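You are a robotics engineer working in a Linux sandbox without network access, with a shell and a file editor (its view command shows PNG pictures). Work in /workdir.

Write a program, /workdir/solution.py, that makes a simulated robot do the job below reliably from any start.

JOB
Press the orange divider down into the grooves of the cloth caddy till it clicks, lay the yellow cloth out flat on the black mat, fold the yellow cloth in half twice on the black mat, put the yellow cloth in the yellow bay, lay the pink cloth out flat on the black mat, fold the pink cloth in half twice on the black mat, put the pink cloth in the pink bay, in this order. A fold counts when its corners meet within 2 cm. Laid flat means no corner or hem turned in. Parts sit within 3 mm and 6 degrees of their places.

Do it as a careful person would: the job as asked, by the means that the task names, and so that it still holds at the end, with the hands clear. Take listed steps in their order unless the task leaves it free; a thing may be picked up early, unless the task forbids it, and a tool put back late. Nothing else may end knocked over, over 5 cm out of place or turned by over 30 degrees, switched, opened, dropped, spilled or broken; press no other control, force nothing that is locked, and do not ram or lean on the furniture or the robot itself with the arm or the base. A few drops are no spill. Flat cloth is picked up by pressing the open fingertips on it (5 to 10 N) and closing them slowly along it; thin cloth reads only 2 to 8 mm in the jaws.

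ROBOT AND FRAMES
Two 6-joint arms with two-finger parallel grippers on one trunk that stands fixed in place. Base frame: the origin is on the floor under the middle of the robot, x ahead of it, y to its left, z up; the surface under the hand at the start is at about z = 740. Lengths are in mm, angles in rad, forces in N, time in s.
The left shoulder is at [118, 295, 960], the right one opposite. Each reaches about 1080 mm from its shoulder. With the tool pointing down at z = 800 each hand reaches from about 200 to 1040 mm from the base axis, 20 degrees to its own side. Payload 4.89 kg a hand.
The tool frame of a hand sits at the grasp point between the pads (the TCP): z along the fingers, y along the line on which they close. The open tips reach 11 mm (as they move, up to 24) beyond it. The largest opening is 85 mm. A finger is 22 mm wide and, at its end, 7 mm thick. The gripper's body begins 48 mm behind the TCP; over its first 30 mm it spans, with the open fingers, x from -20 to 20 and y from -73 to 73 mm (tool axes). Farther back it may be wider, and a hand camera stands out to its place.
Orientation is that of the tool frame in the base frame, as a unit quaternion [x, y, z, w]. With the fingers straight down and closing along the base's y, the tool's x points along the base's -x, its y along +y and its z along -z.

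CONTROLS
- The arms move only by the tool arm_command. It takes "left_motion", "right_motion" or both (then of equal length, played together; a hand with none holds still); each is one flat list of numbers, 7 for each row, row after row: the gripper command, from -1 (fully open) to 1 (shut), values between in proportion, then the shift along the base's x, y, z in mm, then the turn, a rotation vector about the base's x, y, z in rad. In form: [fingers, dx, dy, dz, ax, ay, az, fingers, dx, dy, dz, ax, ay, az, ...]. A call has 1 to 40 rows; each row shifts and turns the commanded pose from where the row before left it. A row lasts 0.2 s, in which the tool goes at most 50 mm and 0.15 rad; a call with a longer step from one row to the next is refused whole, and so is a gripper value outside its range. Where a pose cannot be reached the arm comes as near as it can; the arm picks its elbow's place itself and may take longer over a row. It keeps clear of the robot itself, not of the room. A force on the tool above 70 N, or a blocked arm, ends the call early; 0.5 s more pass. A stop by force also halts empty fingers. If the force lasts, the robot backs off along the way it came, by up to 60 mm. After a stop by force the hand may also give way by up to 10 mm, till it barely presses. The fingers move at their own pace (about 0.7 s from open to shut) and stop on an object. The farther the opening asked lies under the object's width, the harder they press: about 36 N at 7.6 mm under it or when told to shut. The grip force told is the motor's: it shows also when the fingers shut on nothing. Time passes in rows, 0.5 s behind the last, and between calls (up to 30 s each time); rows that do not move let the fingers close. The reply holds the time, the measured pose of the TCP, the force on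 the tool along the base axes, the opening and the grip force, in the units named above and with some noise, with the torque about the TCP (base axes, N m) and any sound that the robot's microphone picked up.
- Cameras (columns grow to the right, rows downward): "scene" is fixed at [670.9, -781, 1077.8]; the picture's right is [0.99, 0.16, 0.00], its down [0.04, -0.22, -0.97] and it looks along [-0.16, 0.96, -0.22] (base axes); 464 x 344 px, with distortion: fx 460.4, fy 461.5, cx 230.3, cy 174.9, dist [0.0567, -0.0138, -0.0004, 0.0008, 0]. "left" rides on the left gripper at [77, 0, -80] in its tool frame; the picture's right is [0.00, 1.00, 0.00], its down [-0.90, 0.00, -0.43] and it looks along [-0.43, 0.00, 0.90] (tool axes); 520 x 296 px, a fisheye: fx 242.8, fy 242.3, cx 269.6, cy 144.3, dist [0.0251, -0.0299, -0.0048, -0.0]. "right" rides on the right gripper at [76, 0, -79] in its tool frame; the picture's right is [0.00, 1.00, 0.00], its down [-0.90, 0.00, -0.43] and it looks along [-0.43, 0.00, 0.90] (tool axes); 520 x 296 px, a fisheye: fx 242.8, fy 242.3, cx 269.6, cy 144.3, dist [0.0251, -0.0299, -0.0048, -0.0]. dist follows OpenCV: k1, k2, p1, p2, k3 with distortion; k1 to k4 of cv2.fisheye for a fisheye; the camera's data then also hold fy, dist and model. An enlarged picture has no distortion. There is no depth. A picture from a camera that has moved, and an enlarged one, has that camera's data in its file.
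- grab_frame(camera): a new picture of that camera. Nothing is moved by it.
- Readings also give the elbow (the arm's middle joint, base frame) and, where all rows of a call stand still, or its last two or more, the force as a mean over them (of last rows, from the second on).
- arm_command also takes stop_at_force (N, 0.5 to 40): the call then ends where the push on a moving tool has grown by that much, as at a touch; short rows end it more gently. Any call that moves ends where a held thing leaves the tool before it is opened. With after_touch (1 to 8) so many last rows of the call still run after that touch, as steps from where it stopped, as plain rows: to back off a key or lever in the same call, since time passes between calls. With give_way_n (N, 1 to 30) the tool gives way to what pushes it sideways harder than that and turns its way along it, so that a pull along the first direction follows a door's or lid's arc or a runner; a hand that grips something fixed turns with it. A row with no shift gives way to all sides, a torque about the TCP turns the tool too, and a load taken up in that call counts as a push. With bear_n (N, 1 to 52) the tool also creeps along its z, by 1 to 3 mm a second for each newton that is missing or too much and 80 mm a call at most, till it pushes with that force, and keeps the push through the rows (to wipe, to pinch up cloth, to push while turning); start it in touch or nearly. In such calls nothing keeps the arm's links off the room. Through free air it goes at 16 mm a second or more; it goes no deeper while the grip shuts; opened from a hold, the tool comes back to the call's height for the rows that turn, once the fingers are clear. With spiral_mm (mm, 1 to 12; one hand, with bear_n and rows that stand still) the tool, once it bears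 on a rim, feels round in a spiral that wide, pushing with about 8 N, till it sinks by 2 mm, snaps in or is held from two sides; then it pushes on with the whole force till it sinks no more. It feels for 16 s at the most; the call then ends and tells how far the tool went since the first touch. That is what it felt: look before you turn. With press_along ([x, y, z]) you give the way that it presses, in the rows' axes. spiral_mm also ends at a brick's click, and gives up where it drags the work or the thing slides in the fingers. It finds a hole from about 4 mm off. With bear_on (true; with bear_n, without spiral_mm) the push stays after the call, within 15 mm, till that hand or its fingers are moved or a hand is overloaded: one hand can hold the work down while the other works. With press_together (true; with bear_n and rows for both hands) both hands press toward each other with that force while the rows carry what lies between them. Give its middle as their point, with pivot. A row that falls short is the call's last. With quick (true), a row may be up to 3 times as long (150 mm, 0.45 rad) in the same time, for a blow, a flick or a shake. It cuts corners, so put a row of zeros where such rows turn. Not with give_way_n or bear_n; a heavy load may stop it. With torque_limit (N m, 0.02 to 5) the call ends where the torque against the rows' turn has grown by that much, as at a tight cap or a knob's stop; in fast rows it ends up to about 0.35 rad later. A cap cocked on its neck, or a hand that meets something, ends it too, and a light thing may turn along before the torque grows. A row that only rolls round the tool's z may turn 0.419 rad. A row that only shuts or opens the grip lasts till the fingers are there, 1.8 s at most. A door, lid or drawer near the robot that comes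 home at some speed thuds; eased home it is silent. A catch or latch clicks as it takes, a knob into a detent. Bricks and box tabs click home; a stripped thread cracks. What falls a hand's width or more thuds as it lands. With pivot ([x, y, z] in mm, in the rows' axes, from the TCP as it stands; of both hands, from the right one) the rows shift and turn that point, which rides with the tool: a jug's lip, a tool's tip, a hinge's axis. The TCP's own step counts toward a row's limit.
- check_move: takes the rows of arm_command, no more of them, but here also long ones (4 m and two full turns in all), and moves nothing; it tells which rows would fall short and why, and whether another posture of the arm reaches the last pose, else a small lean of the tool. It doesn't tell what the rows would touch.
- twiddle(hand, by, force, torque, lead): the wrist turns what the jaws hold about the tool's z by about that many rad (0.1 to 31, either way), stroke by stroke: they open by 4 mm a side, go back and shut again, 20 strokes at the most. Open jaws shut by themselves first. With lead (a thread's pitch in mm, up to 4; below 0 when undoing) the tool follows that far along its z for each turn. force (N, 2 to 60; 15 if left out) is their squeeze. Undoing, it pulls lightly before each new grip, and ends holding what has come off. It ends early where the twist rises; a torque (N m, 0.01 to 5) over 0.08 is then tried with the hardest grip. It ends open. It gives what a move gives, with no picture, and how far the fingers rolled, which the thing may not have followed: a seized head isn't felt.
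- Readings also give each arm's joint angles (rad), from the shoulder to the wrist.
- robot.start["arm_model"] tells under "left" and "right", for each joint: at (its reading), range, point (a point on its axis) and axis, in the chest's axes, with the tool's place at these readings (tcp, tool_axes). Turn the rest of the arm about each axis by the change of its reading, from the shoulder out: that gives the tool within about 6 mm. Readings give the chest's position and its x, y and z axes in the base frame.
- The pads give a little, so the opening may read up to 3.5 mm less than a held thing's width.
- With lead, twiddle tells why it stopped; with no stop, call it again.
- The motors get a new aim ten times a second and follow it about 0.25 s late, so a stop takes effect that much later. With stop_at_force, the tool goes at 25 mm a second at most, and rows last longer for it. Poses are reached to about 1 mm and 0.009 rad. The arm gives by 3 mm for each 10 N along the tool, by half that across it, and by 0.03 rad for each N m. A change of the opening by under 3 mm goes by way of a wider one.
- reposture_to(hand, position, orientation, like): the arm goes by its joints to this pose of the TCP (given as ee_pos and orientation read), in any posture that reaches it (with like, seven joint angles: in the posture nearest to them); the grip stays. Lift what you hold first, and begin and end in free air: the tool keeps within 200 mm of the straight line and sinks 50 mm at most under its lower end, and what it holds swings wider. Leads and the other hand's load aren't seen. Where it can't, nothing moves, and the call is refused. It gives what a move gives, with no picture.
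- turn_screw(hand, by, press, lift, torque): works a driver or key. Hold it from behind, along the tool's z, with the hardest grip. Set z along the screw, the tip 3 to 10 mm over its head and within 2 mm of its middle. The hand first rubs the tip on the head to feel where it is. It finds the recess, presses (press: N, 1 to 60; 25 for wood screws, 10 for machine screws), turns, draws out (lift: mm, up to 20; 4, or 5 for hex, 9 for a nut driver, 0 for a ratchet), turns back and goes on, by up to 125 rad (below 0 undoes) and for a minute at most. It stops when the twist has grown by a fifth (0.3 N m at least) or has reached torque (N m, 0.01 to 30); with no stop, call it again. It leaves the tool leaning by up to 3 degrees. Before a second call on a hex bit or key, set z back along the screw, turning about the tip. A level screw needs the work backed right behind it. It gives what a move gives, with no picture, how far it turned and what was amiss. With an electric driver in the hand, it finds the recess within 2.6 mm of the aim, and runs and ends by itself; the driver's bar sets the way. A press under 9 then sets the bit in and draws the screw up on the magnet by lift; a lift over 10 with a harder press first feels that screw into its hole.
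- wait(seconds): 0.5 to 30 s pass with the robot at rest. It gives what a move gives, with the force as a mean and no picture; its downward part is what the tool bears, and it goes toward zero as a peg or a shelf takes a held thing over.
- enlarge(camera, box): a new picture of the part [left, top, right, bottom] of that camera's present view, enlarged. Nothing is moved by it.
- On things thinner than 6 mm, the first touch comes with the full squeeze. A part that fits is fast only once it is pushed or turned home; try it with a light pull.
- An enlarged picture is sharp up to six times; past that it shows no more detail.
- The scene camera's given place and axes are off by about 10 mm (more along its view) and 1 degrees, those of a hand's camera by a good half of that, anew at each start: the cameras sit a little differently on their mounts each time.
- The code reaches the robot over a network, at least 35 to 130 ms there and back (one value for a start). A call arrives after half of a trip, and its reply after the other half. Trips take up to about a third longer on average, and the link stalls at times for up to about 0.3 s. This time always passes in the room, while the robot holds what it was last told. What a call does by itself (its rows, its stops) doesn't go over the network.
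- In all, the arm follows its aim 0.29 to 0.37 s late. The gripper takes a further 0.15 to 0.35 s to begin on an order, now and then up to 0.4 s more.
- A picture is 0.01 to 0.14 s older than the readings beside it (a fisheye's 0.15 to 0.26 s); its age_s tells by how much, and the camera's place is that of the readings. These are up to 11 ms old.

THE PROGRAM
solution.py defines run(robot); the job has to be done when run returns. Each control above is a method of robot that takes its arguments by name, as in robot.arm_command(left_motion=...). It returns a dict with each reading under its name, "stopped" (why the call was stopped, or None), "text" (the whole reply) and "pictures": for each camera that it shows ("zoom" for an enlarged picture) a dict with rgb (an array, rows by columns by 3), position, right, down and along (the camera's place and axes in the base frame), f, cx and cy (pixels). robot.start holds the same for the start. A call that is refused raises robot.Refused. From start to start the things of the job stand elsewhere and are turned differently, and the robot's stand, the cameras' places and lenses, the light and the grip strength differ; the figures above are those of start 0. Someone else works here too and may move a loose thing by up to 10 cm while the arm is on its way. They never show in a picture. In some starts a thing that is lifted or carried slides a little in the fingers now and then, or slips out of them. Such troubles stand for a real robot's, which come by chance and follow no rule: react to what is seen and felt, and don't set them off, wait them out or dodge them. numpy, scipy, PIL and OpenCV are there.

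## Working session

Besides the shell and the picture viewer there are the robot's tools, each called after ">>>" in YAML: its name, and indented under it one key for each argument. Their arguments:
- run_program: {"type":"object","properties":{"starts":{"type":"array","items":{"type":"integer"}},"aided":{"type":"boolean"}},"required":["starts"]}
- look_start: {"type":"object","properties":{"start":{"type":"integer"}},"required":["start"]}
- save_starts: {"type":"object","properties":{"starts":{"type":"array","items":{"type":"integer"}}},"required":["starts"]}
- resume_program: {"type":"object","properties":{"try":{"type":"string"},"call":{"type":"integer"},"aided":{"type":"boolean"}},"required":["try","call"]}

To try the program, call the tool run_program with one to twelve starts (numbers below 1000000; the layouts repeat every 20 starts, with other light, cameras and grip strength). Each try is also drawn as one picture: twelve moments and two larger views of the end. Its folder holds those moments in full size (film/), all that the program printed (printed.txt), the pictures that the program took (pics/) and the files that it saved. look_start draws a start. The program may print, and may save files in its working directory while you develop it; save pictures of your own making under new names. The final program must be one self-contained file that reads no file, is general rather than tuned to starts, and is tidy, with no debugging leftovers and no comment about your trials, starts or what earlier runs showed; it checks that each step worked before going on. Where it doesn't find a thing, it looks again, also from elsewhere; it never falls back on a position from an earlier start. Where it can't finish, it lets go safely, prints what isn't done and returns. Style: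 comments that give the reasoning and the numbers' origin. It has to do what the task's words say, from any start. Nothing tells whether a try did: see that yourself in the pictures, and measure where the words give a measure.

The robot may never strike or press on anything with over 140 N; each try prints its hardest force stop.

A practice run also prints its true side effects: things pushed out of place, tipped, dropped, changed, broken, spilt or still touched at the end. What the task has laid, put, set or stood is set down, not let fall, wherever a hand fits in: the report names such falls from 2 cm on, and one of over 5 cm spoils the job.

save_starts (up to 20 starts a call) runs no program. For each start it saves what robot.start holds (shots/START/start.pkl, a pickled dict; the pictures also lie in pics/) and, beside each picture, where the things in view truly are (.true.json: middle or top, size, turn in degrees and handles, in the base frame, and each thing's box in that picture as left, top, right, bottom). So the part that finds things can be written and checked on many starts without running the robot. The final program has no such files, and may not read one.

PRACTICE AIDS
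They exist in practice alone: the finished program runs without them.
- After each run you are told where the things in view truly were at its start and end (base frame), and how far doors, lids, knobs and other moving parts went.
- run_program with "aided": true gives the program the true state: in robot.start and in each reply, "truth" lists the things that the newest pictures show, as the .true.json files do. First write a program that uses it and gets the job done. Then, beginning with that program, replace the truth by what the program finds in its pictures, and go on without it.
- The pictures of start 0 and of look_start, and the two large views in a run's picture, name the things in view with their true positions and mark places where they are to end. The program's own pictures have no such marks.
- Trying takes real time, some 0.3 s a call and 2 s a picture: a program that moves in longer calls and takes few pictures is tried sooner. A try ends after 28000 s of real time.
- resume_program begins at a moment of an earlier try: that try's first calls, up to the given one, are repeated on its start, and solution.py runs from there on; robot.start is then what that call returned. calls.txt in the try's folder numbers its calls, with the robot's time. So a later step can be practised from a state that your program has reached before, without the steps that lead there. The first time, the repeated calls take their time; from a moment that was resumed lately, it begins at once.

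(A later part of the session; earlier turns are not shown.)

```bash
cd /workdir/dev; cat src/c_survey.py src/d_bench.py
```

```text
# ----------------------------------------------------------------------------------------------
# Colours, the mat and the caddy
# ----------------------------------------------------------------------------------------------

TABLE_GUESS = 740.0     # from the task's words; the calibration measures it
CLOTHS = ("yellow", "pink")
# Lowest and highest hue (degrees) and least saturation, once the table is made neutral grey.
# Bare wood has nearly the hue of the yellow, but a saturation of only 0.5.
COLOURS = {"yellow": (34, 58, 0.55), "pink": (-38, 2, 0.22), "orange": (13, 29, 0.5)}
# Where bright light clips the red channel, a hue drifts away from red and the colour pales.
OVEREXPOSED = {"yellow": (40, 64, 0.52), "pink": (-64, -8, 0.1), "orange": (13, 52, 0.28)}
Rectangle = namedtuple("Rectangle", "middle half yaw")


def neutral_colour(view):
    """The camera's colour cast. Most of what lies before the robot is white, grey or black."""
    plan = Plan(view, TABLE_GUESS, view.tool.p, 350, 5)
    rgb = plan.rgb[plan.seen].astype(float)
    rgb = rgb[(rgb.max(axis=1) < 250) & (rgb.min(axis=1) > 25)]
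    return np.median(rgb / rgb.mean(axis=1, keepdims=True), axis=0)


def balanced(rgb, neutral):
    """Takes out the cast. All channels are cut off at one level, so that overexposed white stays white."""
    return cv2.GaussianBlur(np.minimum(rgb / neutral, 255 / neutral.max()).astype(np.float32), (0, 0), 0.6)


def colour_mask(rgb, neutral, colour):
    def within(lowest, highest, least):
        return ((hue - lowest) % 360 < highest - lowest) & (saturation > least) & (value > 20)

    hue, saturation, value = cv2.split(cv2.cvtColor(balanced(rgb, neutral), cv2.COLOR_RGB2HSV))
    return within(*COLOURS[colour]) | within(*OVEREXPOSED[colour]) & (rgb[..., 0] > 248)


def colourfulness(rgb, neutral):
    return np.ptp(balanced(rgb, neutral), axis=2)


def blobs(mask, least):
    """The connected parts of a mask that have at least so many pixels, the largest first."""
    count, labels, stats, _ = cv2.connectedComponentsWithStats(mask.astype(np.uint8))
    sizes = stats[:, cv2.CC_STAT_AREA]
    return [labels == n for n in sorted(range(1, count), key=lambda n: -sizes[n]) if sizes[n] >= least]


def box_round(plan, mask):
    """The smallest rectangle round a mask, and the share of it that the mask fills."""
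    middle, size, degrees = cv2.minAreaRect(np.argwhere(mask)[:, ::-1].astype(np.float32))
    size = np.array(size) + 1
    return Rectangle(plan.points(middle), size * plan.cell / 2, math.radians(degrees)), mask.sum() / size.prod()


def whole_table(view, z=TABLE_GUESS):
    return Plan(view, z, view.tool.p[:2] + [150, 0], 650, 3.0)


def spot_mat(view, neutral):
    """The black mat, roughly: a dark grey rectangle with room for a spread cloth."""
    plan = whole_table(view)
    _, saturation, value = cv2.split(cv2.cvtColor(balanced(plan.rgb, neutral), cv2.COLOR_RGB2HSV))
    dark = plan.seen & (saturation < 0.2) & (value < 0.5 * np.percentile(value[plan.seen], 75))
    # Opening cuts off the narrow shadows that may join it.
    for blob in blobs(cv2.morphologyEx(dark.astype(np.uint8), cv2.MORPH_OPEN, np.ones((15, 15))), 9000):
        box, fill = box_round(plan, blob)
        if fill > 0.85 and 160 < box.half.min() and box.half.max() < 260:
            return box
    return None


def spot_floors(view, neutral, colour):
    """What may be a bay's floor: an evenly coloured square, unlike a wrinkled cloth."""
    plan = whole_table(view)
    value = balanced(plan.rgb, neutral).max(axis=2)
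    for blob in blobs(colour_mask(plan.rgb, neutral, colour) & plan.seen, 1500):
        box, fill = box_round(plan, blob)
        inner = value[ndimage.binary_erosion(blob, iterations=4)]
        if fill > 0.88 and 55 < box.half.min() and box.half.max() < 100 and inner.std() < 0.08 * inner.mean():
            yield box


def spot_bays(view, neutral):
    """The empty caddy, roughly: a yellow and a pink floor side by side."""
    for yellow, pink in itertools.product(*(spot_floors(view, neutral, colour) for colour in CLOTHS)):
        if abs(np.linalg.norm(yellow.middle - pink.middle) - 2 * Caddy.PATCH_OFFSET) < 30:
            return Caddy((yellow.middle + pink.middle) / 2, heading(yellow.middle - pink.middle))
    return None


class Caddy:
    """Where the caddy stands. Its axis points from the pink bay to the yellow one; the grooves lie across its middle."""

    HALF = np.array([198.0, 99.0])      # outside, along and across the axis
    FLOOR, RIM = 4.0, 40.0              # heights over the table
    BAY_OFFSET, BAY_HALF = 98.0, 94.0   # from the caddy's middle to a bay's middle; half a bay's inside
    PATCH_OFFSET, PATCH_HALF = 100.0, 80.0      # the same for the coloured patch on a bay's floor

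    def __init__(self, middle, yaw):
        self.middle, self.yaw = np.asarray(middle, float), yaw

    def outward(self, colour):
        return toward(self.yaw) * (1 if colour == "yellow" else -1)

    def bay(self, colour):
        return self.middle + self.BAY_OFFSET * self.outward(colour)

    def moved_to(self, colour, floor):
        """The caddy shifted, and turned as little as may be, so that a bay's floor lies on a square."""
        turned = Caddy(self.middle, self.yaw + wrap(floor.yaw - self.yaw, math.pi / 2))
        return Caddy(floor.middle - self.PATCH_OFFSET * turned.outward(colour), turned.yaw)


def edge_pixels(view, image, box, z, search):
    """For each side of a level rectangle, the pixels near it where the image rises most going inward."""
    corners, free = square(*box), view.unblocked()
    offsets = np.arange(-search, search + 0.01, 0.2)
    sides = []
    for start, end in zip(corners, np.roll(corners, -1, axis=0)):
        inward = across(unit(end - start))
        stations = start + np.linspace(0.06, 0.94, 45)[:, None] * (end - start)
        scans = view.pixels(at_height(stations[:, None] + offsets[:, None] * inward, z))
        rise = ndimage.gaussian_filter1d(sample(image, scans), 4, axis=1, order=1, mode="nearest")
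        good = (sample(free, scans).min(axis=1) > 0.99) & (rise.max(axis=1) > 0.8)
        sides.append(scans[np.arange(len(scans)), rise.argmax(axis=1)][good])
    return sides


def edge_errors(view, sides, box, z):
    """How far those pixels, laid on the plane, miss the rectangle's sides, in mm."""
    corners = square(*box)
    return np.concatenate([(view.on_plane(pixels, z) - start) @ across(unit(end - start))
                           for pixels, start, end in zip(sides, corners, np.roll(corners, -1, axis=0))])


def fit_edges(views, images, layout, guess, z, calibrate):
    """Fits the level rectangles that layout(values) gives to their edges in views of one camera.

    With calibrate the camera's mount is fitted too: only the true one makes the edges fall in the
    same place from every side and distance. Returns the values and the mount."""
    def misses(values):
        for view in views:
            view.remount(values[count:] if calibrate else told)
        return np.concatenate([edge_errors(view, sides, box, z) for view, found in zip(views, edges)
                               for sides, box in zip(found, layout(values))])

    def errors(values):
        # The task puts the mount within about 6 mm and 0.01 rad of the told one.
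        return np.concatenate([misses(values), 0.3 * (views[0].mount - told) / np.repeat([6.0, 0.01], 3)])

    count, told = len(guess), views[0].mount
    values = np.concatenate([guess, told if calibrate else []])
    # First as wide as an uncalibrated camera may be off, then narrowly and deaf to stray edges.
    for search, loss in ((19.0, "soft_l1"), (6.0, "cauchy"), (3.0, "cauchy")):
        edges = [[edge_pixels(view, image, box, z, search) for box in layout(values)]
                 for view, image in zip(views, images)]
        if len(misses(values)) < 60 * len(views):
            raise Trouble("too little of the outline is in sight")
        values = least_squares(errors, values, loss=loss, f_scale=search / 5, x_scale="jac", max_nfev=60).x
        typical = np.percentile(np.abs(misses(values)), 80)
    log("fit_edges", values[:count], views[0].mount[:3] - told[:3], 1000 * views[0].mount[3:], typical)
    if typical > 1.2:
        raise Trouble("the outline does not fit")
    return values[:count], views[0].mount


def fit_mat(views, mat, table):
    """The mat's exact place and the camera's mount, from views of the bare mat from several sides."""
    def layout(values):
        return [Rectangle(values[:2], values[2:4], values[4])]

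    images = [-view.rgb.mean(axis=2) for view in views]
    values, mount = fit_edges(views, images, layout, [*mat.middle, *mat.half, mat.yaw], table, True)
    return layout(values)[0], mount


def fit_caddy(views, neutral, caddy, table, empty=CLOTHS):
    """The caddy's exact place from its empty bays' floors; from three views or more also the camera's mount."""
    def layout(values):
        placed, scale = Caddy(values[:2], values[2]), values[3]
        return [Rectangle(placed.middle + scale * Caddy.PATCH_OFFSET * placed.outward(colour),
                          scale * Caddy.PATCH_HALF, placed.yaw) for colour in empty]

    images = [colourfulness(view.rgb, neutral) for view in views]
    values, mount = fit_edges(views, images, layout, [*caddy.middle, caddy.yaw, 1.0], table + Caddy.FLOOR,
                              len(views) >= 3)
    return Caddy(values[:2], values[2]), mount


class Bench:
    """The workplace as the robot has found it: table height, mat and caddy."""

    def __init__(self, robot):
        self.arms = Arms(robot)
        self.eyes = Eyes(robot, self.arms)
        self.neutral = {hand: neutral_colour(self.eyes.first[hand]) for hand in HANDS}
        self.table = TABLE_GUESS
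        self.mat = self.caddy = None

    def over(self, xy, height):
        return at_height(xy, self.table + height)

    def reach(self, hand, xy, height, yaw, lean=(0.0, 0.0), opening=0.0):
        """The pose with the fingertips there; at the rim of the arm's reach they lean outward as needed."""
        outward = toward(self.arms.bearing(hand, xy))
        for more in np.arange(0.0, 0.8, 0.04):
            pose = tip_pose(self.over(xy, height), tool_axes(yaw, lean + more * outward), opening)
            if self.arms.slack(hand, pose) > 10.0:
                break
        return pose

    def park(self, hand):
        """Takes a hand out of the other's way: first sideways at a safe height, as the arms may overlap."""
        side = 1 if hand == "left" else -1
        rest = Pose(self.over(self.arms.shoulder(hand)[:2] + [370, 220], 260), tool_axes(-0.6 * side))
        p, R = self.arms.aim[hand]
        if np.linalg.norm(p - rest.p) > 5:
            high = at_height(p, max(p[2], self.table + 135))        # the fingertips clear the divider
            aside = at_height((p + rest.p) / 2, high[2])
            self.arms.follow({hand: [Pose(high, R), Pose(aside, R), rest]})

    def face(self, hand, point, yaw, distance, slant=Eyes.SLANT):
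        """Turns a hand's camera on a point, from nearer the shoulder if that is all the arm can do."""
        pose = self.eyes.pose_to_see(hand, point, yaw, distance, slant)
        while self.arms.slack(hand, pose) < 15.0:
            pose = Pose(pose.p + 10.0 * unit(self.arms.shoulder(hand) - pose.p), pose.R)
        self.arms.go({hand: pose}, opening=WIDE_OPEN)

    def look(self, hand, xy, half, yaw, distance, slant=Eyes.SLANT):
        """An enlarged picture of a square of the table."""
        self.face(hand, self.over(xy, 0), yaw, distance, slant)
        return self.eyes.close_up(hand, self.over(square(xy, half, yaw), 0))

    def search(self, hand, spot, name, first=250):
        """Looks over the table on the hand's side, from one place after another, till spot finds the thing."""
        side = 1 if hand == "left" else -1
        for y, yaw in ((first, 0.0), (150, 0.0), (450, 0.0), (250, -0.7), (250, 0.7), (0, -0.4)):
            self.arms.go({hand: Pose(self.over([540, side * y], 440), tool_axes(side * yaw))}, opening=WIDE_OPEN)
            found = spot(self.eyes.wide(hand), self.neutral[hand])
            if found is not None:
                return found
        raise Trouble(f"the {name} is nowhere to be seen")

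    def survey_mat(self):
        """Finds the mat, feels the table's height on it and calibrates the left camera on its outline."""
        self.park("right")
        mat = self.search("left", spot_mat, "black mat")
        self.arms.go({"left": self.reach("left", mat.middle, 20, 0.0)}, opening=0.0)
        self.arms.play(self.arms.rows_through({"left": [raised(self.arms.aim["left"], -45)]}, 15), stop_at_force=3)
        self.arms.stand(["left"], [0.0] * 5, bear_n=4)
        self.table = self.arms.tip("left")[2] + 0.5         # the pads give that much
        log("table", self.table)
        self.arms.go({"left": raised(self.arms.aim["left"], 100)})
        # The whole mat from three sides fixes the camera's twist, a corner from close by its place.
        views = [self.look("left", mat.middle, mat.half.max() + 40, yaw, 520) for yaw in (1.5, 0.0, -1.5)]
        whole = [box for box in (spot_mat(view, self.neutral["left"]) for view in views) if box is not None] or [mat]
        mat = max(whole, key=lambda box: box.half.prod())._replace(middle=np.mean([box.middle for box in whole], axis=0))
        corner = min(square(mat.middle, 0.8 * mat.half, mat.yaw),
                     key=lambda xy: np.linalg.norm(xy - self.arms.shoulder("left")[:2]))
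        views += [self.look("left", corner, 110, yaw, 260, 0.5) for yaw in (-1.5, 0.0)]
        self.mat, self.eyes.mount["left"] = fit_mat(views, mat, self.table)

    def survey_caddy(self):
        """Finds the empty caddy and calibrates the right camera on its floor patches."""
        self.park("left")
        caddy = self.search("right", spot_bays, "cloth caddy", 50)
        views = [self.look("right", caddy.middle, 210, yaw, distance, slant)
                 for yaw, distance, slant in ((-1.2, 330, 0.1), (0.2, 470, 0.3), (1.6, 330, 0.4))]
        self.caddy, self.eyes.mount["right"] = fit_caddy(views, self.neutral["right"], caddy, self.table)

    def survey(self):
        keep_trying(self.survey_mat, 2)
        keep_trying(self.survey_caddy, 2)

    def find_caddy_again(self, hand):
        caddy = self.search(hand, spot_bays, "cloth caddy", 50)
        view = self.look(hand, caddy.middle, 210, self.arms.bearing(hand, caddy.middle), 400, 0.1)
        self.caddy, _ = fit_caddy([view], self.neutral[hand], caddy, self.table)

    def find_bay_again(self, colour):
        """Measures an empty bay once more with the right camera: the caddy is loose and may have been moved."""
        def spot(view, neutral):
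            found = (self.caddy.moved_to(colour, floor) for floor in spot_floors(view, neutral, colour))
            return min(found, key=lambda caddy: np.linalg.norm(caddy.middle - self.caddy.middle), default=None)

        def from_above(caddy):      # from aside, the divider hides part of the floor
            return self.look("right", caddy.bay(colour), 120, 1.2, 380, 0.25)

        from_above(self.caddy)
        caddy = spot(self.eyes.wide("right"), self.neutral["right"]) or self.search("right", spot, f"{colour} bay", 50)
        self.caddy, _ = fit_caddy([from_above(caddy)], self.neutral["right"], caddy, self.table, [colour])
```

```bash
cd /workdir/dev; cat src/e_divider.py src/f_outline.py src/g_pinch.py
```

```text
# ----------------------------------------------------------------------------------------------
# The divider
# ----------------------------------------------------------------------------------------------

# Its own frame: the origin in the middle of its lower edge, x along it, z toward the handle. It is
# a 188 x 3 x 50 mm plate under a 91 x 14 x 14 mm bar, whose rounded edges take 2.5 mm off the outline.
DIVIDER_CORNERS = np.array([*itertools.product((-94, 94), (-1.5, 1.5), (0, 50)),
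                            *itertools.product((-45.5, 45.5), (-6.7, 6.7), (75, 86.5))])
BAR_HEIGHT, BAR_WIDTH = 82.0, 14.0
COMPASS = np.array([toward(angle) for angle in np.linspace(0, 2 * math.pi, 48, endpoint=False)]).T


def placed(pose, points):
    return pose.p + np.asarray(points, float) @ pose.R.T


def seen_from(frame, pose):
    return Pose((pose.p - frame.p) @ frame.R, frame.R.T @ pose.R)


def spot_divider(view, neutral):
    """The divider, roughly: of the orange things of about its size the reddest, since wood can look orange too."""
    plan = whole_table(view, TABLE_GUESS + 50)
    hue = cv2.cvtColor(balanced(plan.rgb, neutral), cv2.COLOR_RGB2HSV)[..., 0]
    for blob in sorted(blobs(colour_mask(plan.rgb, neutral, "orange") & plan.seen, 120),
                       key=lambda blob: np.percentile(hue[blob], 20)):
        box, _ = box_round(plan, blob)
        if 40 < box.half.max() < 130 and box.half.min() < 60:      # seen edge on, only the bar shows
            return box.middle, box.yaw + math.pi / 2 * box.half.argmax()
    return None


def fit_divider(views, neutral, place, guess):
    """Fits the divider's pose, place(values), to how far its outline extends in every direction.

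    Returns the pose and the mean miss in mm."""
    def errors(values):
        pose, misses = place(values), []
        for view, free, extents in zip(views, frees, seen):
            pixels = view.pixels(placed(pose, DIVIDER_CORNERS))
            miss = (pixels @ COMPASS).max(axis=0) - extents
            # A corner that is out of sight may lie beyond what is seen of the outline.
            in_sight = sample(free, pixels[(pixels @ COMPASS).argmax(axis=0)])
            scale = np.linalg.norm(pose.p - view.place) / view.focal[0]
            misses.append(scale * np.where(miss > 0, miss * in_sight, miss))
        return np.concatenate(misses)

    frees, seen = [view.unblocked() for view in views], []
    for view in views:
        hull = cv2.convexHull(view.pixels(placed(place(np.asarray(guess, float)), DIVIDER_CORNERS)).astype(np.int32))
        expected = cv2.dilate(cv2.fillConvexPoly(np.zeros(view.rgb.shape[:2], np.uint8), hull, 1), np.ones((31, 31))) > 0
        mask = colour_mask(view.rgb, neutral, "orange")
        # Dilating joins the bar to the plate across their dark edges.
        parts = [blob & mask for blob in blobs(ndimage.binary_dilation(ndimage.binary_opening(mask), iterations=3), 200)]
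        part = max(parts, key=lambda part: np.sum(part & expected), default=~expected)
        if not (part & expected).any():
            raise Trouble("the divider is not where it was seen")
        seen.append((np.argwhere(part)[:, ::-1] @ COMPASS).max(axis=0))
    fit = least_squares(errors, guess, loss="soft_l1", x_scale="jac", max_nfev=60)
    log("fit_divider", fit.x, np.abs(fit.fun).mean())
    return place(fit.x), np.abs(fit.fun).mean()


class DividerJob:
    """The right hand takes the divider by its bar and presses it home, while the left one watches."""

    CARRY = Caddy.RIM + 32.0        # clears the rim even if the bar slides down to the fingertips

    def __init__(self, bench):
        self.bench, self.arms, self.eyes = bench, bench.arms, bench.eyes
        self.taken_from = None      # the divider's pose before it was drawn out
        self.held = None            # its pose in the tool frame

    def standing(self, values):
        """Upright at x, y and yaw. The stand and the caddy hold it at the same height."""
        return Pose(self.bench.over(values, Caddy.FLOOR), turn(values[2] * UP))

    def seat(self):
        caddy = self.bench.caddy
        return self.standing([*caddy.middle, self.comfortable(caddy.middle, caddy.yaw + math.pi / 2)])

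    def comfortable(self, xy, yaw):
        """Of the two yaws that lie along the divider, the one that looks away from the right shoulder."""
        bearing = self.arms.bearing("right", xy)
        return bearing + wrap(yaw - bearing, math.pi)

    def close_up(self, hand, pose, yaw, distance, slant=Eyes.SLANT):
        middle = placed(pose, [0, 0, 45])
        self.bench.face(hand, middle, yaw, distance, slant)
        return self.eyes.close_up(hand, at_height(square(middle, 125, yaw), middle[2]))

    def find(self):
        xy, yaw = self.bench.search("right", spot_divider, "orange divider")
        guess = [*xy, self.comfortable(xy, yaw)]
        views = [self.close_up("right", self.standing(guess), guess[2] + aside, 300) for aside in (-0.9, 0.0)]
        pose, miss = fit_divider(views, self.bench.neutral["right"], self.standing, guess)
        if miss > 1.5:
            raise Trouble("the divider does not stand upright")
        return pose

    def take(self, pose):
        """Grips the bar from above, deep in the jaws so that a slide does not lose it, and draws it out."""
        grip = Pose(placed(pose, [0, 0, BAR_HEIGHT - 5]), pose.R @ tool_axes(0.0))
        self.arms.go({"right": raised(grip, 50)}, opening=60.0)
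        view = self.eyes.wide("right")
        along_bar = placed(pose, [[x, y, BAR_HEIGHT + 6] for x in (-35, 0, 35) for y in (-2, 2)])
        if sample(colour_mask(view.rgb, self.bench.neutral["right"], "orange"), view.pixels(along_bar)).min() < 0.5:
            raise Trouble("the divider has been moved")
        self.arms.go_exactly({"right": grip}, speed=80)
        self.arms.stand(["right"], [BAR_WIDTH + 8, 0.0])
        self.check_grip()
        self.taken_from, self.held = pose, seen_from(grip, pose)
        self.arms.go({"right": raised(grip, self.CARRY)}, speed=60)

    def check_grip(self):
        if abs(self.arms.width("right") - BAR_WIDTH) > 4.0:
            raise Trouble("the divider is not in the hand")

    def tool_for(self, pose):
        """The tool pose that brings the divider to a pose."""
        R = pose.R @ self.held.R.T
        return Pose(pose.p - R @ self.held.p, R)

    def watch(self):
        """Measures with the left camera how the divider sits in the jaws; it can only slide in its own plane."""
        def slid(values):
            return Pose(placed(pose, [values[0], 0, values[1]]), pose.R @ turn([0, values[2], 0]))

        self.arms.settle()
        tool = self.arms.pose("right")
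        pose = Pose(placed(tool, self.held.p), tool.R @ self.held.R)
        view = self.close_up("left", pose, heading(pose.R[:, 0]) - 1.8, 400, 0.9)
        self.check_grip()
        found, _ = fit_divider([view], self.bench.neutral["left"], slid, [0.0, 0.0, 0.0])
        # This view is good to about 2 mm, so a smaller change is more likely its own error.
        if np.abs(placed(found, DIVIDER_CORNERS) - placed(pose, DIVIDER_CORNERS)).max() > 3.0:
            self.held = seen_from(tool, found)

    def enter(self, home):
        """Lowers the plate into both grooves, which leave it about 2 mm of play either way.

        Where an end lands on the rim, the torque tells which one, and the next try is further from it."""
        along, side = self.seat().R[:, 0], self.seat().R[:, 1]
        shift = 0.0
        for aside in (0.0, 0.0, 0.0, 2.0, -2.0):
            over = Pose(home.p + shift * along + aside * side + (Caddy.RIM + 1) * UP, home.R)
            self.arms.go({"right": Pose(at_height(self.arms.aim["right"].p, over.p[2]), over.R)}, speed=80)
            self.arms.go_exactly({"right": over})
            self.check_grip()
            self.arms.play(self.arms.rows_through({"right": [raised(over, -22)]}, 10), stop_at_force=5)
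            self.arms.stand(["right"], [0.0] * 8, bear_n=4)
            if self.arms.pose("right").p[2] < over.p[2] - 14:
                return
            torque = np.array(self.arms.reading["right_wrist_torque"], float)
            log("RIM", torque, self.arms.force("right"))
            shift = np.clip(shift - 1.8 * np.sign(torque @ np.cross(along, UP)), -3.6, 3.6)
        raise Trouble("the divider does not enter the grooves")

    def press_home(self, home):
        self.arms.heard.clear()
        depth = self.arms.aim["right"].p[2] - home.p[2]
        self.arms.play(self.arms.rows_through({"right": [raised(self.arms.aim["right"], -depth)]}, 25), stop_at_force=8)
        for force in (28, 40):
            self.arms.stand(["right"], [0.0] * 10, bear_n=force)
            log("DIVIDER", self.arms.heard, self.arms.pose("right").p - home.p)
            if any("snap" in sound or "click" in sound for sound in self.arms.heard):
                return
        raise Trouble("the divider did not click")

    def draw_out(self):
        """Lifts the divider clear, and holds it over the place from which it was taken."""
        p, R = self.arms.aim["right"]
        clear = Pose(at_height(p, self.tool_for(self.taken_from).p[2] + self.CARRY), R)
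        self.arms.follow({"right": [clear, raised(self.tool_for(self.taken_from), self.CARRY)]}, speed=60)

    def insert(self):
        """Tries until it clicks; between tries the hand steps aside so that the caddy can be measured again."""
        for tries_left in (2, 1, 0):
            self.arms.go({"right": raised(self.tool_for(self.seat()), self.CARRY)}, speed=120)
            self.watch()
            home = self.tool_for(self.seat())
            try:
                self.enter(home)
                return self.press_home(home)
            except Trouble as trouble:
                log("TROUBLE", trouble)
                self.check_grip()
                if not tries_left:
                    raise
            self.draw_out()
            self.bench.find_caddy_again("left")

    def let_go(self):
        self.held = None
        self.arms.stand(["right"], [50.0])
        self.arms.go({"right": raised(self.arms.aim["right"], 70)}, speed=120)
        self.bench.park("left")

    def put_back(self):
        """After a mishap: a divider that is still in the hand goes back to where it stood."""
        if self.held is not None and self.arms.holds("right"):
            self.draw_out()
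            self.arms.play(self.arms.rows_through({"right": [self.tool_for(self.taken_from)]}, 25), stop_at_force=5)
        self.let_go()

    def run(self):
        def attempt():
            self.take(self.find())
            self.insert()

        keep_trying(attempt, 3, self.put_back)
        self.let_go()


# ----------------------------------------------------------------------------------------------
# Seeing a cloth
# ----------------------------------------------------------------------------------------------

CLOTH_SIDE = 300.0
CLOTH_DIAGONAL = CLOTH_SIDE * math.sqrt(2)


class Outline:
    """The outline of a cloth on the table, anticlockwise."""

    def __init__(self, plan, blob):
        contour = max(cv2.findContours(blob.astype(np.uint8), cv2.RETR_EXTERNAL, cv2.CHAIN_APPROX_NONE)[0], key=len)
        self.plan = plan
        self.mask = cv2.drawContours(np.zeros(blob.shape, np.uint8), [contour], 0, 1, -1) > 0
        self.points = plan.points(contour[::-1, 0])
        self.inside = plan.points(np.argwhere(self.mask)[:, ::-1])
        self.area = len(self.inside) * plan.cell ** 2
        self.middle = self.inside.mean(axis=0)
        self.whole = not (self.mask & ~ndimage.binary_erosion(plan.seen, iterations=2)).any()

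    def corners(self):
        """The cloth's four corners, anticlockwise: the points that span the most area, right angles preferred."""
        vertices = cv2.approxPolyDP(self.points.astype(np.float32), 2.0, True)[:, 0].astype(float)
        if len(vertices) < 4:
            raise Trouble("the cloth shows no four corners")
        likeness = np.array([self.squareness(vertex) for vertex in vertices])
        choices = np.array(list(itertools.combinations(np.sort(np.argsort(-likeness)[:24]), 4)))
        first, second = (vertices[choices[:, n + 2]] - vertices[choices[:, n]] for n in (0, 1))
        areas = first[:, 0] * second[:, 1] - first[:, 1] * second[:, 0]
        apart = np.linalg.norm(vertices[choices] - vertices[np.roll(choices, 1, axis=1)], axis=2).min(axis=1) > 50
        return vertices[choices[np.argmax(apart * areas * np.prod(0.7 + 0.3 * likeness[choices], axis=1))]]

    def squareness(self, point):
        """1 where the outline makes a clean right angle, falling toward 0 for blunt or pointed pleats."""
        misses = [(self.wedge(point, radius)[1] - math.pi / 2) / 0.5 for radius in (12.0, 26.0)]
        return math.exp(-np.sum(np.square(misses)))

    def wedge(self, corner, radius=30.0):
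        """The direction in which the cloth lies from a corner, and the angle that it fills there."""
        near = self.inside[np.linalg.norm(self.inside - corner, axis=1) < radius]
        cells = radius / self.plan.cell      # the cells along the wedge's two sides count half
        return unit(near.mean(axis=0) - corner), 2 * (len(near) - cells) / cells ** 2

    def farthest(self, point, way, band):
        """From a point, straight along a way to as far as the cloth reaches within band mm to either side."""
        offsets = self.points - point
        within = np.abs(offsets @ across(way)) < band
        if not within.any():
            raise Trouble("the cloth is not where it was expected")
        return point + way * (offsets[within] @ way).max()

    def tip(self, way, depth):
        """The outermost point along a way, sideways in the middle of the cloth's last so many mm."""
        end = (self.points @ way).max()
        middle = self.inside[self.inside @ way > end - depth].mean(axis=0)
        return middle + (end - middle @ way) * way

    def onward(self, way, distance):
        """The point of the outline that lies so far anticlockwise from its outermost point along a way."""
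        points = np.roll(self.points, -np.argmax(self.points @ way), axis=0)
        return points[np.argmax(np.linalg.norm(points - points[0], axis=1) >= distance)]

    def fan(self, way):
        """How far apart the corners of stacked plies lie that point along a way: each makes a sharp bend."""
        step = round(2.5 / self.plan.cell)
        legs = np.roll(self.points, -step, axis=0) - self.points
        headings = np.arctan2(legs[:, 1], legs[:, 0])
        bends = wrap(headings - np.roll(headings, step))
        sharp = (bends > 0.45) & (bends == ndimage.maximum_filter1d(bends, 2 * step, mode="wrap"))
        corners = self.points[sharp & (np.linalg.norm(self.points - self.tip(way, 25), axis=1) < 25)]
        return np.linalg.norm(corners - corners[:, None], axis=2).max(initial=0.0)

    def breadth(self, way):
        """How long the side is that faces a way, with every ply that shows there."""
        side = self.points[self.points @ way > (self.points @ way).max() - 30]
        return np.ptp(side @ across(way))


def cloth_outline(plan, neutral, colour, caddy=None, least=3000.0):
    """The largest patch of a colour, of at least so many mm2; the caddy with its coloured floors is left out."""
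    mask = colour_mask(plan.rgb, neutral, colour) & plan.seen
    if caddy is not None:
        footprint = plan.cells(square(caddy.middle, Caddy.HALF + 5, caddy.yaw))
        mask = cv2.fillConvexPoly(mask.astype(np.uint8), footprint.round().astype(np.int32), 0) > 0
    if not mask.any():
        return None
    # Against the black mat a blurred edge keeps its hue far out; its colourfulness fades at the true edge.
    strength = colourfulness(plan.rgb, neutral)
    mask &= strength > 0.4 * np.median(strength[mask])
    # Closing bridges the dark lines between plies and in creases.
    bridge = cv2.getStructuringElement(cv2.MORPH_ELLIPSE, (2 * int(2.5 / plan.cell) + 1,) * 2)
    found = blobs(cv2.morphologyEx(mask.astype(np.uint8), cv2.MORPH_CLOSE, bridge), least / plan.cell ** 2)
    return Outline(plan, found[0]) if found else None


# ----------------------------------------------------------------------------------------------
# Holding a cloth
# ----------------------------------------------------------------------------------------------

Grip = namedtuple("Grip", "xy yaw lean")
UPRIGHT = np.zeros(2)
DOWN = [0, 0, -1]


class Pinch:
    """Hands that hold a cloth together. Their moves are given for the point midway between them."""

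    def __init__(self, bench, grips):
        self.bench, self.arms, self.grips = bench, bench.arms, grips
        self.hands = list(grips)
        self.middle = np.mean([grip.xy for grip in grips.values()], axis=0)

    def poses(self, middle, height, leans=None, opening=0.0):
        """The height may differ between the hands, as {hand: height}; leans are added to those of the grips."""
        heights = height if isinstance(height, dict) else dict.fromkeys(self.hands, height)
        return {hand: self.bench.reach(hand, grip.xy - self.middle + middle, heights[hand], grip.yaw,
                                       grip.lean + (leans or {}).get(hand, UPRIGHT), opening)
                for hand, grip in self.grips.items()}

    def hover(self, opening, height=45.0):
        """The left hand goes first: it comes from looking at the cloth, across the right one's way."""
        high = self.poses(self.middle, 115, opening=opening)
        for hand in sorted(self.hands):
            self.arms.go({hand: high[hand]}, opening=opening)
        self.arms.go_exactly(self.poses(self.middle, height, opening=opening))

    def gather(self, opening, force):
        """Presses the open fingertips on the cloth and closes them along it."""
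        self.arms.go(self.poses(self.middle, 4, opening=opening), speed=100)
        self.arms.stand(self.hands, [opening] * 7, bear_n=force, press_along=DOWN)
        # The tips come forward as they close; wide jaws close in steps of 2.5 mm of that, for the arm to give way.
        steps = [step for step in (78.0, 70.0, 61.0, 50.0, 36.0, 0.0) if step < opening - 5]
        self.arms.stand(self.hands, steps, bear_n=force, press_along=DOWN)
        self.arms.stand(self.hands, [0.0])
        log("PINCH", *[f"{self.arms.width(hand):.1f}" for hand in sorted(self.hands)])

    def give_back(self, opening):
        """Undoes a pinch: opening while they press, the fingertips smooth the ridge out again."""
        self.arms.stand(self.hands, [opening], bear_n=5, press_along=DOWN)
        self.withdraw(opening)

    def check(self):
        if not all(self.arms.holds(hand) for hand in self.hands):
            raise Trouble("the cloth is not in the hand")

    def move(self, stations, speed=130.0, opening=0.0):
        """Moves through stations given as (middle, height) or (middle, height, leans)."""
        poses = [self.poses(*station, opening=opening) for station in stations]
        self.arms.follow({hand: [pose[hand] for pose in poses] for hand in self.hands}, speed)

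    def carry(self, stations, speed=130.0):
        self.move(stations, speed)
        self.check()

    def withdraw(self, opening, back=30.0, up=70.0):
        """Opens, and draws the fingers out along their own direction so that they do not hook the cloth."""
        self.arms.stand(self.hands, [opening])
        out = {hand: Pose(self.arms.aim[hand].p - back * self.arms.aim[hand].R[:, 2], self.arms.aim[hand].R)
               for hand in self.hands}
        self.arms.go(out, 60)
        self.arms.go({hand: raised(pose, up) for hand, pose in out.items()}, 120)
```

```bash
cd /workdir/dev; cat src/h_spread.py src/i_fold.py
```

```text
class Cloth:
    """One cloth: finds it with the left camera, and spreads it by sliding its corners apart."""

    INSET = 16.0        # the shut fingertips, 22 by 14 mm, then lie wholly on the corner

    def __init__(self, bench, colour):
        self.bench, self.arms, self.colour = bench, bench.arms, colour
        self.last_seen = None
        yaw = wrap(bench.mat.yaw, math.pi / 2)
        self.ahead, self.aside = toward(yaw), across(toward(yaw))
        # As near the right arm as the mat allows, less a margin, or that arm could not reach the hems.
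        self.place = bench.mat.middle - (bench.mat.half.min() - CLOTH_SIDE / 2 - 18.0) * (self.ahead + self.aside)
        self.yard = bench.mat.middle - 50.0 * self.ahead

    def outline(self, view, middle, half, height=2.0, cell=1.0, hand="left"):
        plan = Plan(view, self.bench.table + height, middle, half, cell)
        return cloth_outline(plan, self.bench.neutral[hand], self.colour, self.bench.caddy, 0.05 * half ** 2)

    def spot(self, view, neutral):
        # Even folded twice it covers 150 mm square; smaller things of its colour are something else.
        return cloth_outline(whole_table(view, self.bench.table + 10), neutral, self.colour, self.bench.caddy, 12000)

    def see(self, near=None, half=240.0, height=2.0):
        """The whole outline, from above. Where the cloth is not, or only in part, it looks again."""
        self.bench.park("right")
        near = self.last_seen if near is None else near
        for _ in range(4):
            if near is None:
                near = self.bench.search("left", self.spot, f"{self.colour} cloth", 520).middle
            found = self.outline(self.bench.look("left", near, half, 0.0, 160 + 1.4 * half, 0.15), near, half + 30, height)
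            near = self.last_seen = None if found is None else found.middle
            if found is not None and found.whole:
                return found
            half = min(half + 40.0, 280.0)
        raise Trouble(f"the {self.colour} cloth cannot be seen whole")

    def still_there(self, hand, on, off):
        """Whether, seen from just above, the cloth covers the points on and leaves the points off bare."""
        view = self.bench.eyes.wide(hand)
        mask = colour_mask(view.rgb, self.bench.neutral[hand], self.colour)
        covered = sample(mask, view.pixels(self.bench.over([*on, *off], 2))) > 0.5
        return covered[:len(on)].all() and not covered[len(on):].any()

    def slide(self, corner, inward, goal, goal_inward):
        """Presses the shut fingertips on a corner and slides it to a goal, turning it on the way."""
        arms, reach = self.arms, self.bench.reach
        start, end = corner + self.INSET * inward, goal + self.INSET * goal_inward
        twist = wrap(heading(goal_inward) - heading(inward))
        bearing = arms.bearing("left", start)
        yaw = bearing + wrap(heading(inward) + twist / 2 - math.pi / 2 - bearing, math.pi) - twist / 2
        arms.go({"left": reach("left", start, 80, yaw)}, opening=0.0)           # over the highest heap
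        if not self.still_there("left", [start], [corner - 14 * inward]):
            log("TROUBLE not there")
            return
        arms.go({"left": reach("left", start, 4, yaw)}, speed=150)
        arms.stand(["left"], [0.0] * 4, bear_n=6)
        there = reach("left", end, 0, yaw + twist)
        there = raised(there, arms.aim["left"].p[2] - reach("left", start, 0, yaw).p[2])
        arms.play(arms.rows_through({"left": [there]}, 110), bear_n=6)
        arms.go({"left": raised(arms.aim["left"], 90)})

    @staticmethod
    def matched(corners, goals):
        """The corners in the order that turns the cloth least; one that lies on a goal already keeps it."""
        def cost(order):
            ways = np.linalg.norm(order - goals, axis=1)
            return np.sum(ways ** 2) - 200.0 ** 2 * np.sum(ways < 12)

        return min((np.roll(corners, n, axis=0) for n in range(4)), key=cost)

    @staticmethod
    def lies_flat(outline, corners):
        """A turned corner is blunt and shortens two sides; a turned hem or a pleat takes away from the area."""
        sides = np.linalg.norm(corners - np.roll(corners, 1, axis=0), axis=1)
        return (sides.min() > CLOTH_SIDE - 11 and outline.area > 0.955 * CLOTH_SIDE ** 2
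                and all(abs(outline.wedge(corner, 26)[1] - math.pi / 2) < 0.45 for corner in corners))

    def spread(self, outline):
        """Slides corner after corner to a square on the mat until the cloth lies flat there; returns its corners."""
        goals = square(self.place, CLOTH_SIDE / 2 - 1, heading(self.ahead))
        # Cloth can be pulled but not pushed, so the two corners that lead the way go first, the nearer one before.
        turns = list(np.argsort(goals @ (outline.middle - self.place)))
        turns[:2] = sorted(turns[:2], key=lambda n: goals[n] @ self.ahead)
        for count in range(14):
            corners = self.matched(outline.corners(), goals)
            log("corners", corners, outline.area)
            misses = np.linalg.norm(corners - goals, axis=1)
            if misses.max() < 12 and self.lies_flat(outline, corners):
                log("RESULT flat", count)
                return corners
            astray = [n for n in turns if misses[n] > 6] or turns
            # A corner that does not show clearly waits out the first round: the others may draw it out.
            clear = [n for n in astray if outline.squareness(corners[n]) > 0.25]
            n = clear[0] if clear and count in (1, 2) else astray[0]
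            inward = unit(outline.wedge(corners[n])[0] + unit(outline.middle - corners[n]))
            self.slide(corners[n], inward, goals[n], unit(self.place - goals[n]))
            turns.append(turns.pop(turns.index(n)))
            # Dragged by a corner, the cloth trails half its diagonal behind it.
            trailing = goals[n] + 0.7 * CLOTH_SIDE * unit(outline.middle - goals[n])
            outline = self.see(trailing, 240.0 if np.linalg.norm(trailing - self.place) > 15 else 200.0)
        raise Trouble(f"the {self.colour} cloth will not lie flat")

    def edge_grip(self, hand, first, second, inside):
        """A grip on the outline, with a finger at each of two points of it that are given anticlockwise.

        A ply comes up only if the fingertips touch it. The hand leans in by 0.5 rad, so that only the
        tips' outer edge bears, 9 mm from their middle; that edge is set so many mm inside the outline."""
        inward = across(unit(second - first))
        yaw = heading(inward)
        if abs(wrap(yaw - self.arms.bearing(hand, first))) > 2.0:       # the wrist would near its stop
            yaw = heading(-inward)
        return Grip((first + second) / 2 + (9.2 + inside) * inward, yaw, 0.5 * inward)

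    def hang_and_lay(self, grips, depth, way, end):
        """Lifts the cloth till it hangs free, so deep, and lays it out along a way; the hands stop at end."""
        pinch = Pinch(self.bench, grips)
        pinch.hover(40.0, 60)
        pinch.gather(40.0, 7)
        pinch.carry([(pinch.middle, 150)])
        # The hands travel 50 mm farther than they sink, which pulls out the end that lands first.
        pinch.carry([((pinch.middle + self.yard) / 2, depth + 20), (end - (depth + 50) * way, depth + 20)], 180)
        pinch.carry([(end - (0.7 * depth + 20) * way, 0.7 * depth), (end - 0.2 * depth * way, 0.15 * depth), (end, 6)])
        pinch.withdraw(40.0)
        return self.see(end - depth / 2 * way, 240)

    def shake_out(self, outline):
        """Opens a cloth that is folded or tangled, by letting it hang from ever better holds."""
        def beside_tip(hand, out):
            return self.edge_grip(hand, outline.onward(out, 12), outline.onward(out, 58), 4.0)

        def near_side(hand, corner, offset):
            first, second = (outline.farthest(corner + (offset + way) * self.aside, -self.ahead, 4) for way in (23, -23))
            return self.edge_grip(hand, first, second, 4.0)

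        # What hangs lowest is a corner, and from a corner the cloth hangs as long as its diagonal.
        way = unit(self.ahead + self.aside)
        for out in (way, -way, -way, -way, -way):
            outline = self.hang_and_lay({"left": beside_tip("left", out)}, CLOTH_DIAGONAL - 25, way, self.yard + 190 * way)
            log("RESULT kite", int(np.ptp(outline.points @ way)), int(outline.area / 900))
            if np.ptp(outline.points @ way) > CLOTH_DIAGONAL - 45:
                break
        # Hung from both ends it makes a triangle. One hold is beside its corner, so one hem sticks out on the near side.
        ends = {"right": beside_tip("right", -way), "left": Grip(outline.tip(way, 30) - 18 * way, heading(way), UPRIGHT)}
        outline = self.hang_and_lay(ends, CLOTH_DIAGONAL / 2 + 25, -across(way), self.yard)
        log("RESULT tri", int(outline.area / 900))
        # Hung from that hem it falls open.
        for _ in range(3):
            hem = {"right": near_side("right", outline.tip(-way, 5), 45), "left": near_side("left", outline.tip(across(way), 5), -60)}
            outline = self.hang_and_lay(hem, CLOTH_SIDE, -self.ahead, self.place - (CLOTH_SIDE / 2 + 60) * self.ahead)
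            log("RESULT open", int(outline.area / 900))
            if outline.area > 0.9 * CLOTH_SIDE ** 2:
                return outline
        raise Trouble(f"the {self.colour} cloth does not fall open")


# ----------------------------------------------------------------------------------------------
# Folding a cloth
# ----------------------------------------------------------------------------------------------

Stack = namedtuple("Stack", "tip out fan")      # four corners: where they end, which way they point, how far apart


class Folding(Cloth):
    """Folds a cloth by lifting it along its middle line: the halves hang level and are laid down together.

    Folded once it is a strip that runs ahead, with its crease on the right. Folded twice it is a
    packet, with the four corners stacked at its far left."""

    SIZES = {1: (CLOTH_SIDE, CLOTH_SIDE / 2), 2: (CLOTH_SIDE / 2, CLOTH_SIDE / 2)}
    HANGING = CLOTH_SIDE / 2 + 10       # from this height the halves hang just clear of the mat

    def __init__(self, bench, colour):
        super().__init__(bench, colour)
        self.folds = 0      # how many have been begun

    def frame(self, outline):
        """The folded cloth's corners, the near right one first, and the direction of its sides that run ahead."""
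        upright = square(outline.middle, np.array(self.SIZES[self.folds]) / 2, heading(self.ahead))
        corners = self.matched(outline.corners(), upright)
        return corners, unit(corners[1] + corners[2] - corners[0] - corners[3])

    def overhang(self, outline):
        """How far plies stick out beyond the size of an exact fold, in mm; infinite for any other shape."""
        along = self.frame(outline)[1]
        length, width = self.SIZES[self.folds]
        sides = np.array([outline.breadth(way) for way in (along, -along, across(along), -across(along))])
        excess = sides - [width, width, length, length]
        log("RESULT sz", sides.astype(int), int(outline.area / 100), offsets(2 if self.folds == 1 else 0))
        # A ply that lies askew or is tucked in shortens a side, and changes the area.
        if excess.min() < -8 or not 0.95 < outline.area / (length * width) < 1.1:
            return math.inf
        return excess.max()

    def take(self, pinch, opening, force, beyond, height=45.0):
        """Pinches the cloth up, once a last look has shown it under the left hand and not at the point beyond."""
        pinch.hover(opening, height)
        grip = pinch.grips["left"].xy
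        if not self.still_there("left", [grip + 8 * unit(grip - beyond)], [beyond]):
            raise Trouble(f"the {self.colour} cloth has been moved")
        pinch.gather(opening, force)

    def close_outline(self, point, yaw, distance, slant):
        near = self.outline(self.bench.look("left", point, 55, yaw, distance, slant), point, 45, 1, 0.25)
        if near is None:
            raise Trouble(f"the {self.colour} cloth has been moved")
        return near

    def fold_once(self, corners):
        """The hands take the middles of the near and the far hem, the 22 mm wide fingers just inside them."""
        near, far = (corners[0] + corners[3]) / 2, (corners[1] + corners[2]) / 2
        along = unit(far - near)
        aside, yaw = across(along), heading(along)
        pinch = Pinch(self.bench, {"right": Grip(near + 13 * along, yaw, UPRIGHT),
                                   "left": Grip(far - 12 * along - 1.5 * aside, yaw, UPRIGHT)})
        self.take(pinch, 40.0, 7, far + 14 * along)
        self.folds = 1
        start = pinch.middle
        pinch.carry([(start, 60)])
        # Drawn 3 mm apart, the hands keep the crease from sagging.
        pinch.grips["right"] = Grip(near + 10 * along, yaw, -0.15 * along)
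        # The hands travel 70 mm farther than they sink, which drags the hems out from under the halves.
        end = start + ((self.place - start) @ aside - 113) * aside
        pinch.carry([(start + 32 * aside, self.HANGING), (end + 220 * aside, self.HANGING)])
        pinch.carry([(end + 148 * aside, 110), (end + 48 * aside, 26), (end, 9)], 100)
        # Leaving sideways and low, the trailing finger strokes the pinched ridge flat.
        self.arms.stand(HANDS, [30.0])
        pinch.move([(end, 5), (end - 40 * aside, 5)], 40, 30.0)
        pinch.withdraw(30.0)
        return self.see(end + 62 * aside, 180)

    def pinch_strip(self, strip, inside):
        """Pinches the middles of the strip's hems and of its crease; returns the pinch and the strip's direction."""
        corners, along = self.frame(strip)
        aside = across(along)
        crease = strip.farthest((corners[0] + corners[1]) / 2, -aside, 25)
        hem = strip.farthest((corners[2] + corners[3]) / 2, aside, 25)
        near = self.close_outline(hem, heading(-aside), 190, Eyes.SLANT)
        first, second = (near.farthest(hem + way * along, aside, 4) for way in (23, -23))
        pinch = Pinch(self.bench, {"left": self.edge_grip("left", first, second, inside),
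                                   "right": Grip(crease + 13 * aside, heading(aside), 0.1 * aside)})
        self.take(pinch, 40.0, 7, (first + second) / 2 + 12 * aside, 30)
        return pinch, along

    def fold_again(self, strip):
        """The strip is lifted across its middle and laid down toward the robot."""
        def station(way, height, tilt, back=0.0):
            # The crease is stiffer than the hems and hangs lower, so the right hand carries 14 mm higher.
            # Toward the end both lean back, to lay the pinched ridge down rather than leave it standing.
            return (pinch.middle + way * along, {"left": height, "right": height + 14.0 * tilt},
                    {"left": 0.7 * back * along, "right": 0.4 * back * along})

        inside = 0.7
        for _ in range(5):
            pinch, along = self.pinch_strip(strip, inside)
            # One hem, doubled in the pinch, reads up to 3 mm.
            if self.arms.width("left") > 3.05 and self.arms.holds("right"):
                break
            if self.arms.width("left") <= 3.05:
                inside += -1.2 if self.arms.holds("left") else 2.0
            pinch.give_back(45.0)
            strip = self.see(strip.middle, 180)
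            self.overhang(strip)
        else:
            raise Trouble(f"the hems of the {self.colour} cloth do not come up together")
        self.folds = 2
        top = self.HANGING + 5
        pinch.carry([station(0, 55, 0.3)])
        pinch.carry([station(0, 80, 0.5), station(32, top, 1), station(135, top, 1)])
        pinch.carry([station(68, 110, 1, 0.3), station(-32, 26, 0.5, 1), station(-140, 10, 0, 1)], 100)
        pinch.withdraw(26.0)
        return self.see(pinch.middle - 80 * along, 130, 4)

    def see_stack(self, packet):
        """The packet's four corners, from close by."""
        along = self.frame(packet)[1]
        out = unit(along + across(along))
        near = self.close_outline(packet.tip(out, 5) - 15 * out, -1.0, 200, 0.15)
        log("RESULT fan", int(near.fan(out)))
        return Stack(near.tip(out, 25), out, near.fan(out))

    def pinch_stack(self, stack):
        """Pinches the four corners as one.

        Wide open, 22 mm behind the tip, the fingers straddle the stack and reach the mat, so that
        they sweep every ply together."""
        pinch = Pinch(self.bench, {"left": Grip(stack.tip - 22.0 * stack.out, heading(-stack.out), UPRIGHT)})
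        self.take(pinch, WIDE_OPEN, 9, stack.tip + 6 * stack.out)
        pinch.check()
        return pinch

    def lay_stack(self, pinch, way, stations, speed):
        """Leads the stack through stations (along the way, height, lean), lets go and pats it flat.

        The lean points the corners ahead, so that they do not fall back on the packet."""
        def path(*rows):
            return [(pinch.middle + ahead * way, height, {"left": lean * way}) for ahead, height, lean in rows]

        end, low, _ = stations[-1]
        pinch.carry(path(*stations), speed)
        pinch.withdraw(30.0, 35, 30)
        self.arms.stand(["left"], [0.0])
        pinch.move(path((end, low + 60, 0.45)))
        pinch.move(path((end, low - 1.5, 0.45)), 40)
        pinch.move(path((end, low + 120, 0.45)), 100)

    def square_up(self, stack):
        """Draws the packet a little way by its corners, which brings those that stick out back to the others."""
        self.lay_stack(self.pinch_stack(stack), stack.out, [(0, 50, 0.3), (30, 45, 0.6), (70, 5, 0.6)], 100)
        return self.see(stack.tip - 40 * stack.out, 130, 4)
```

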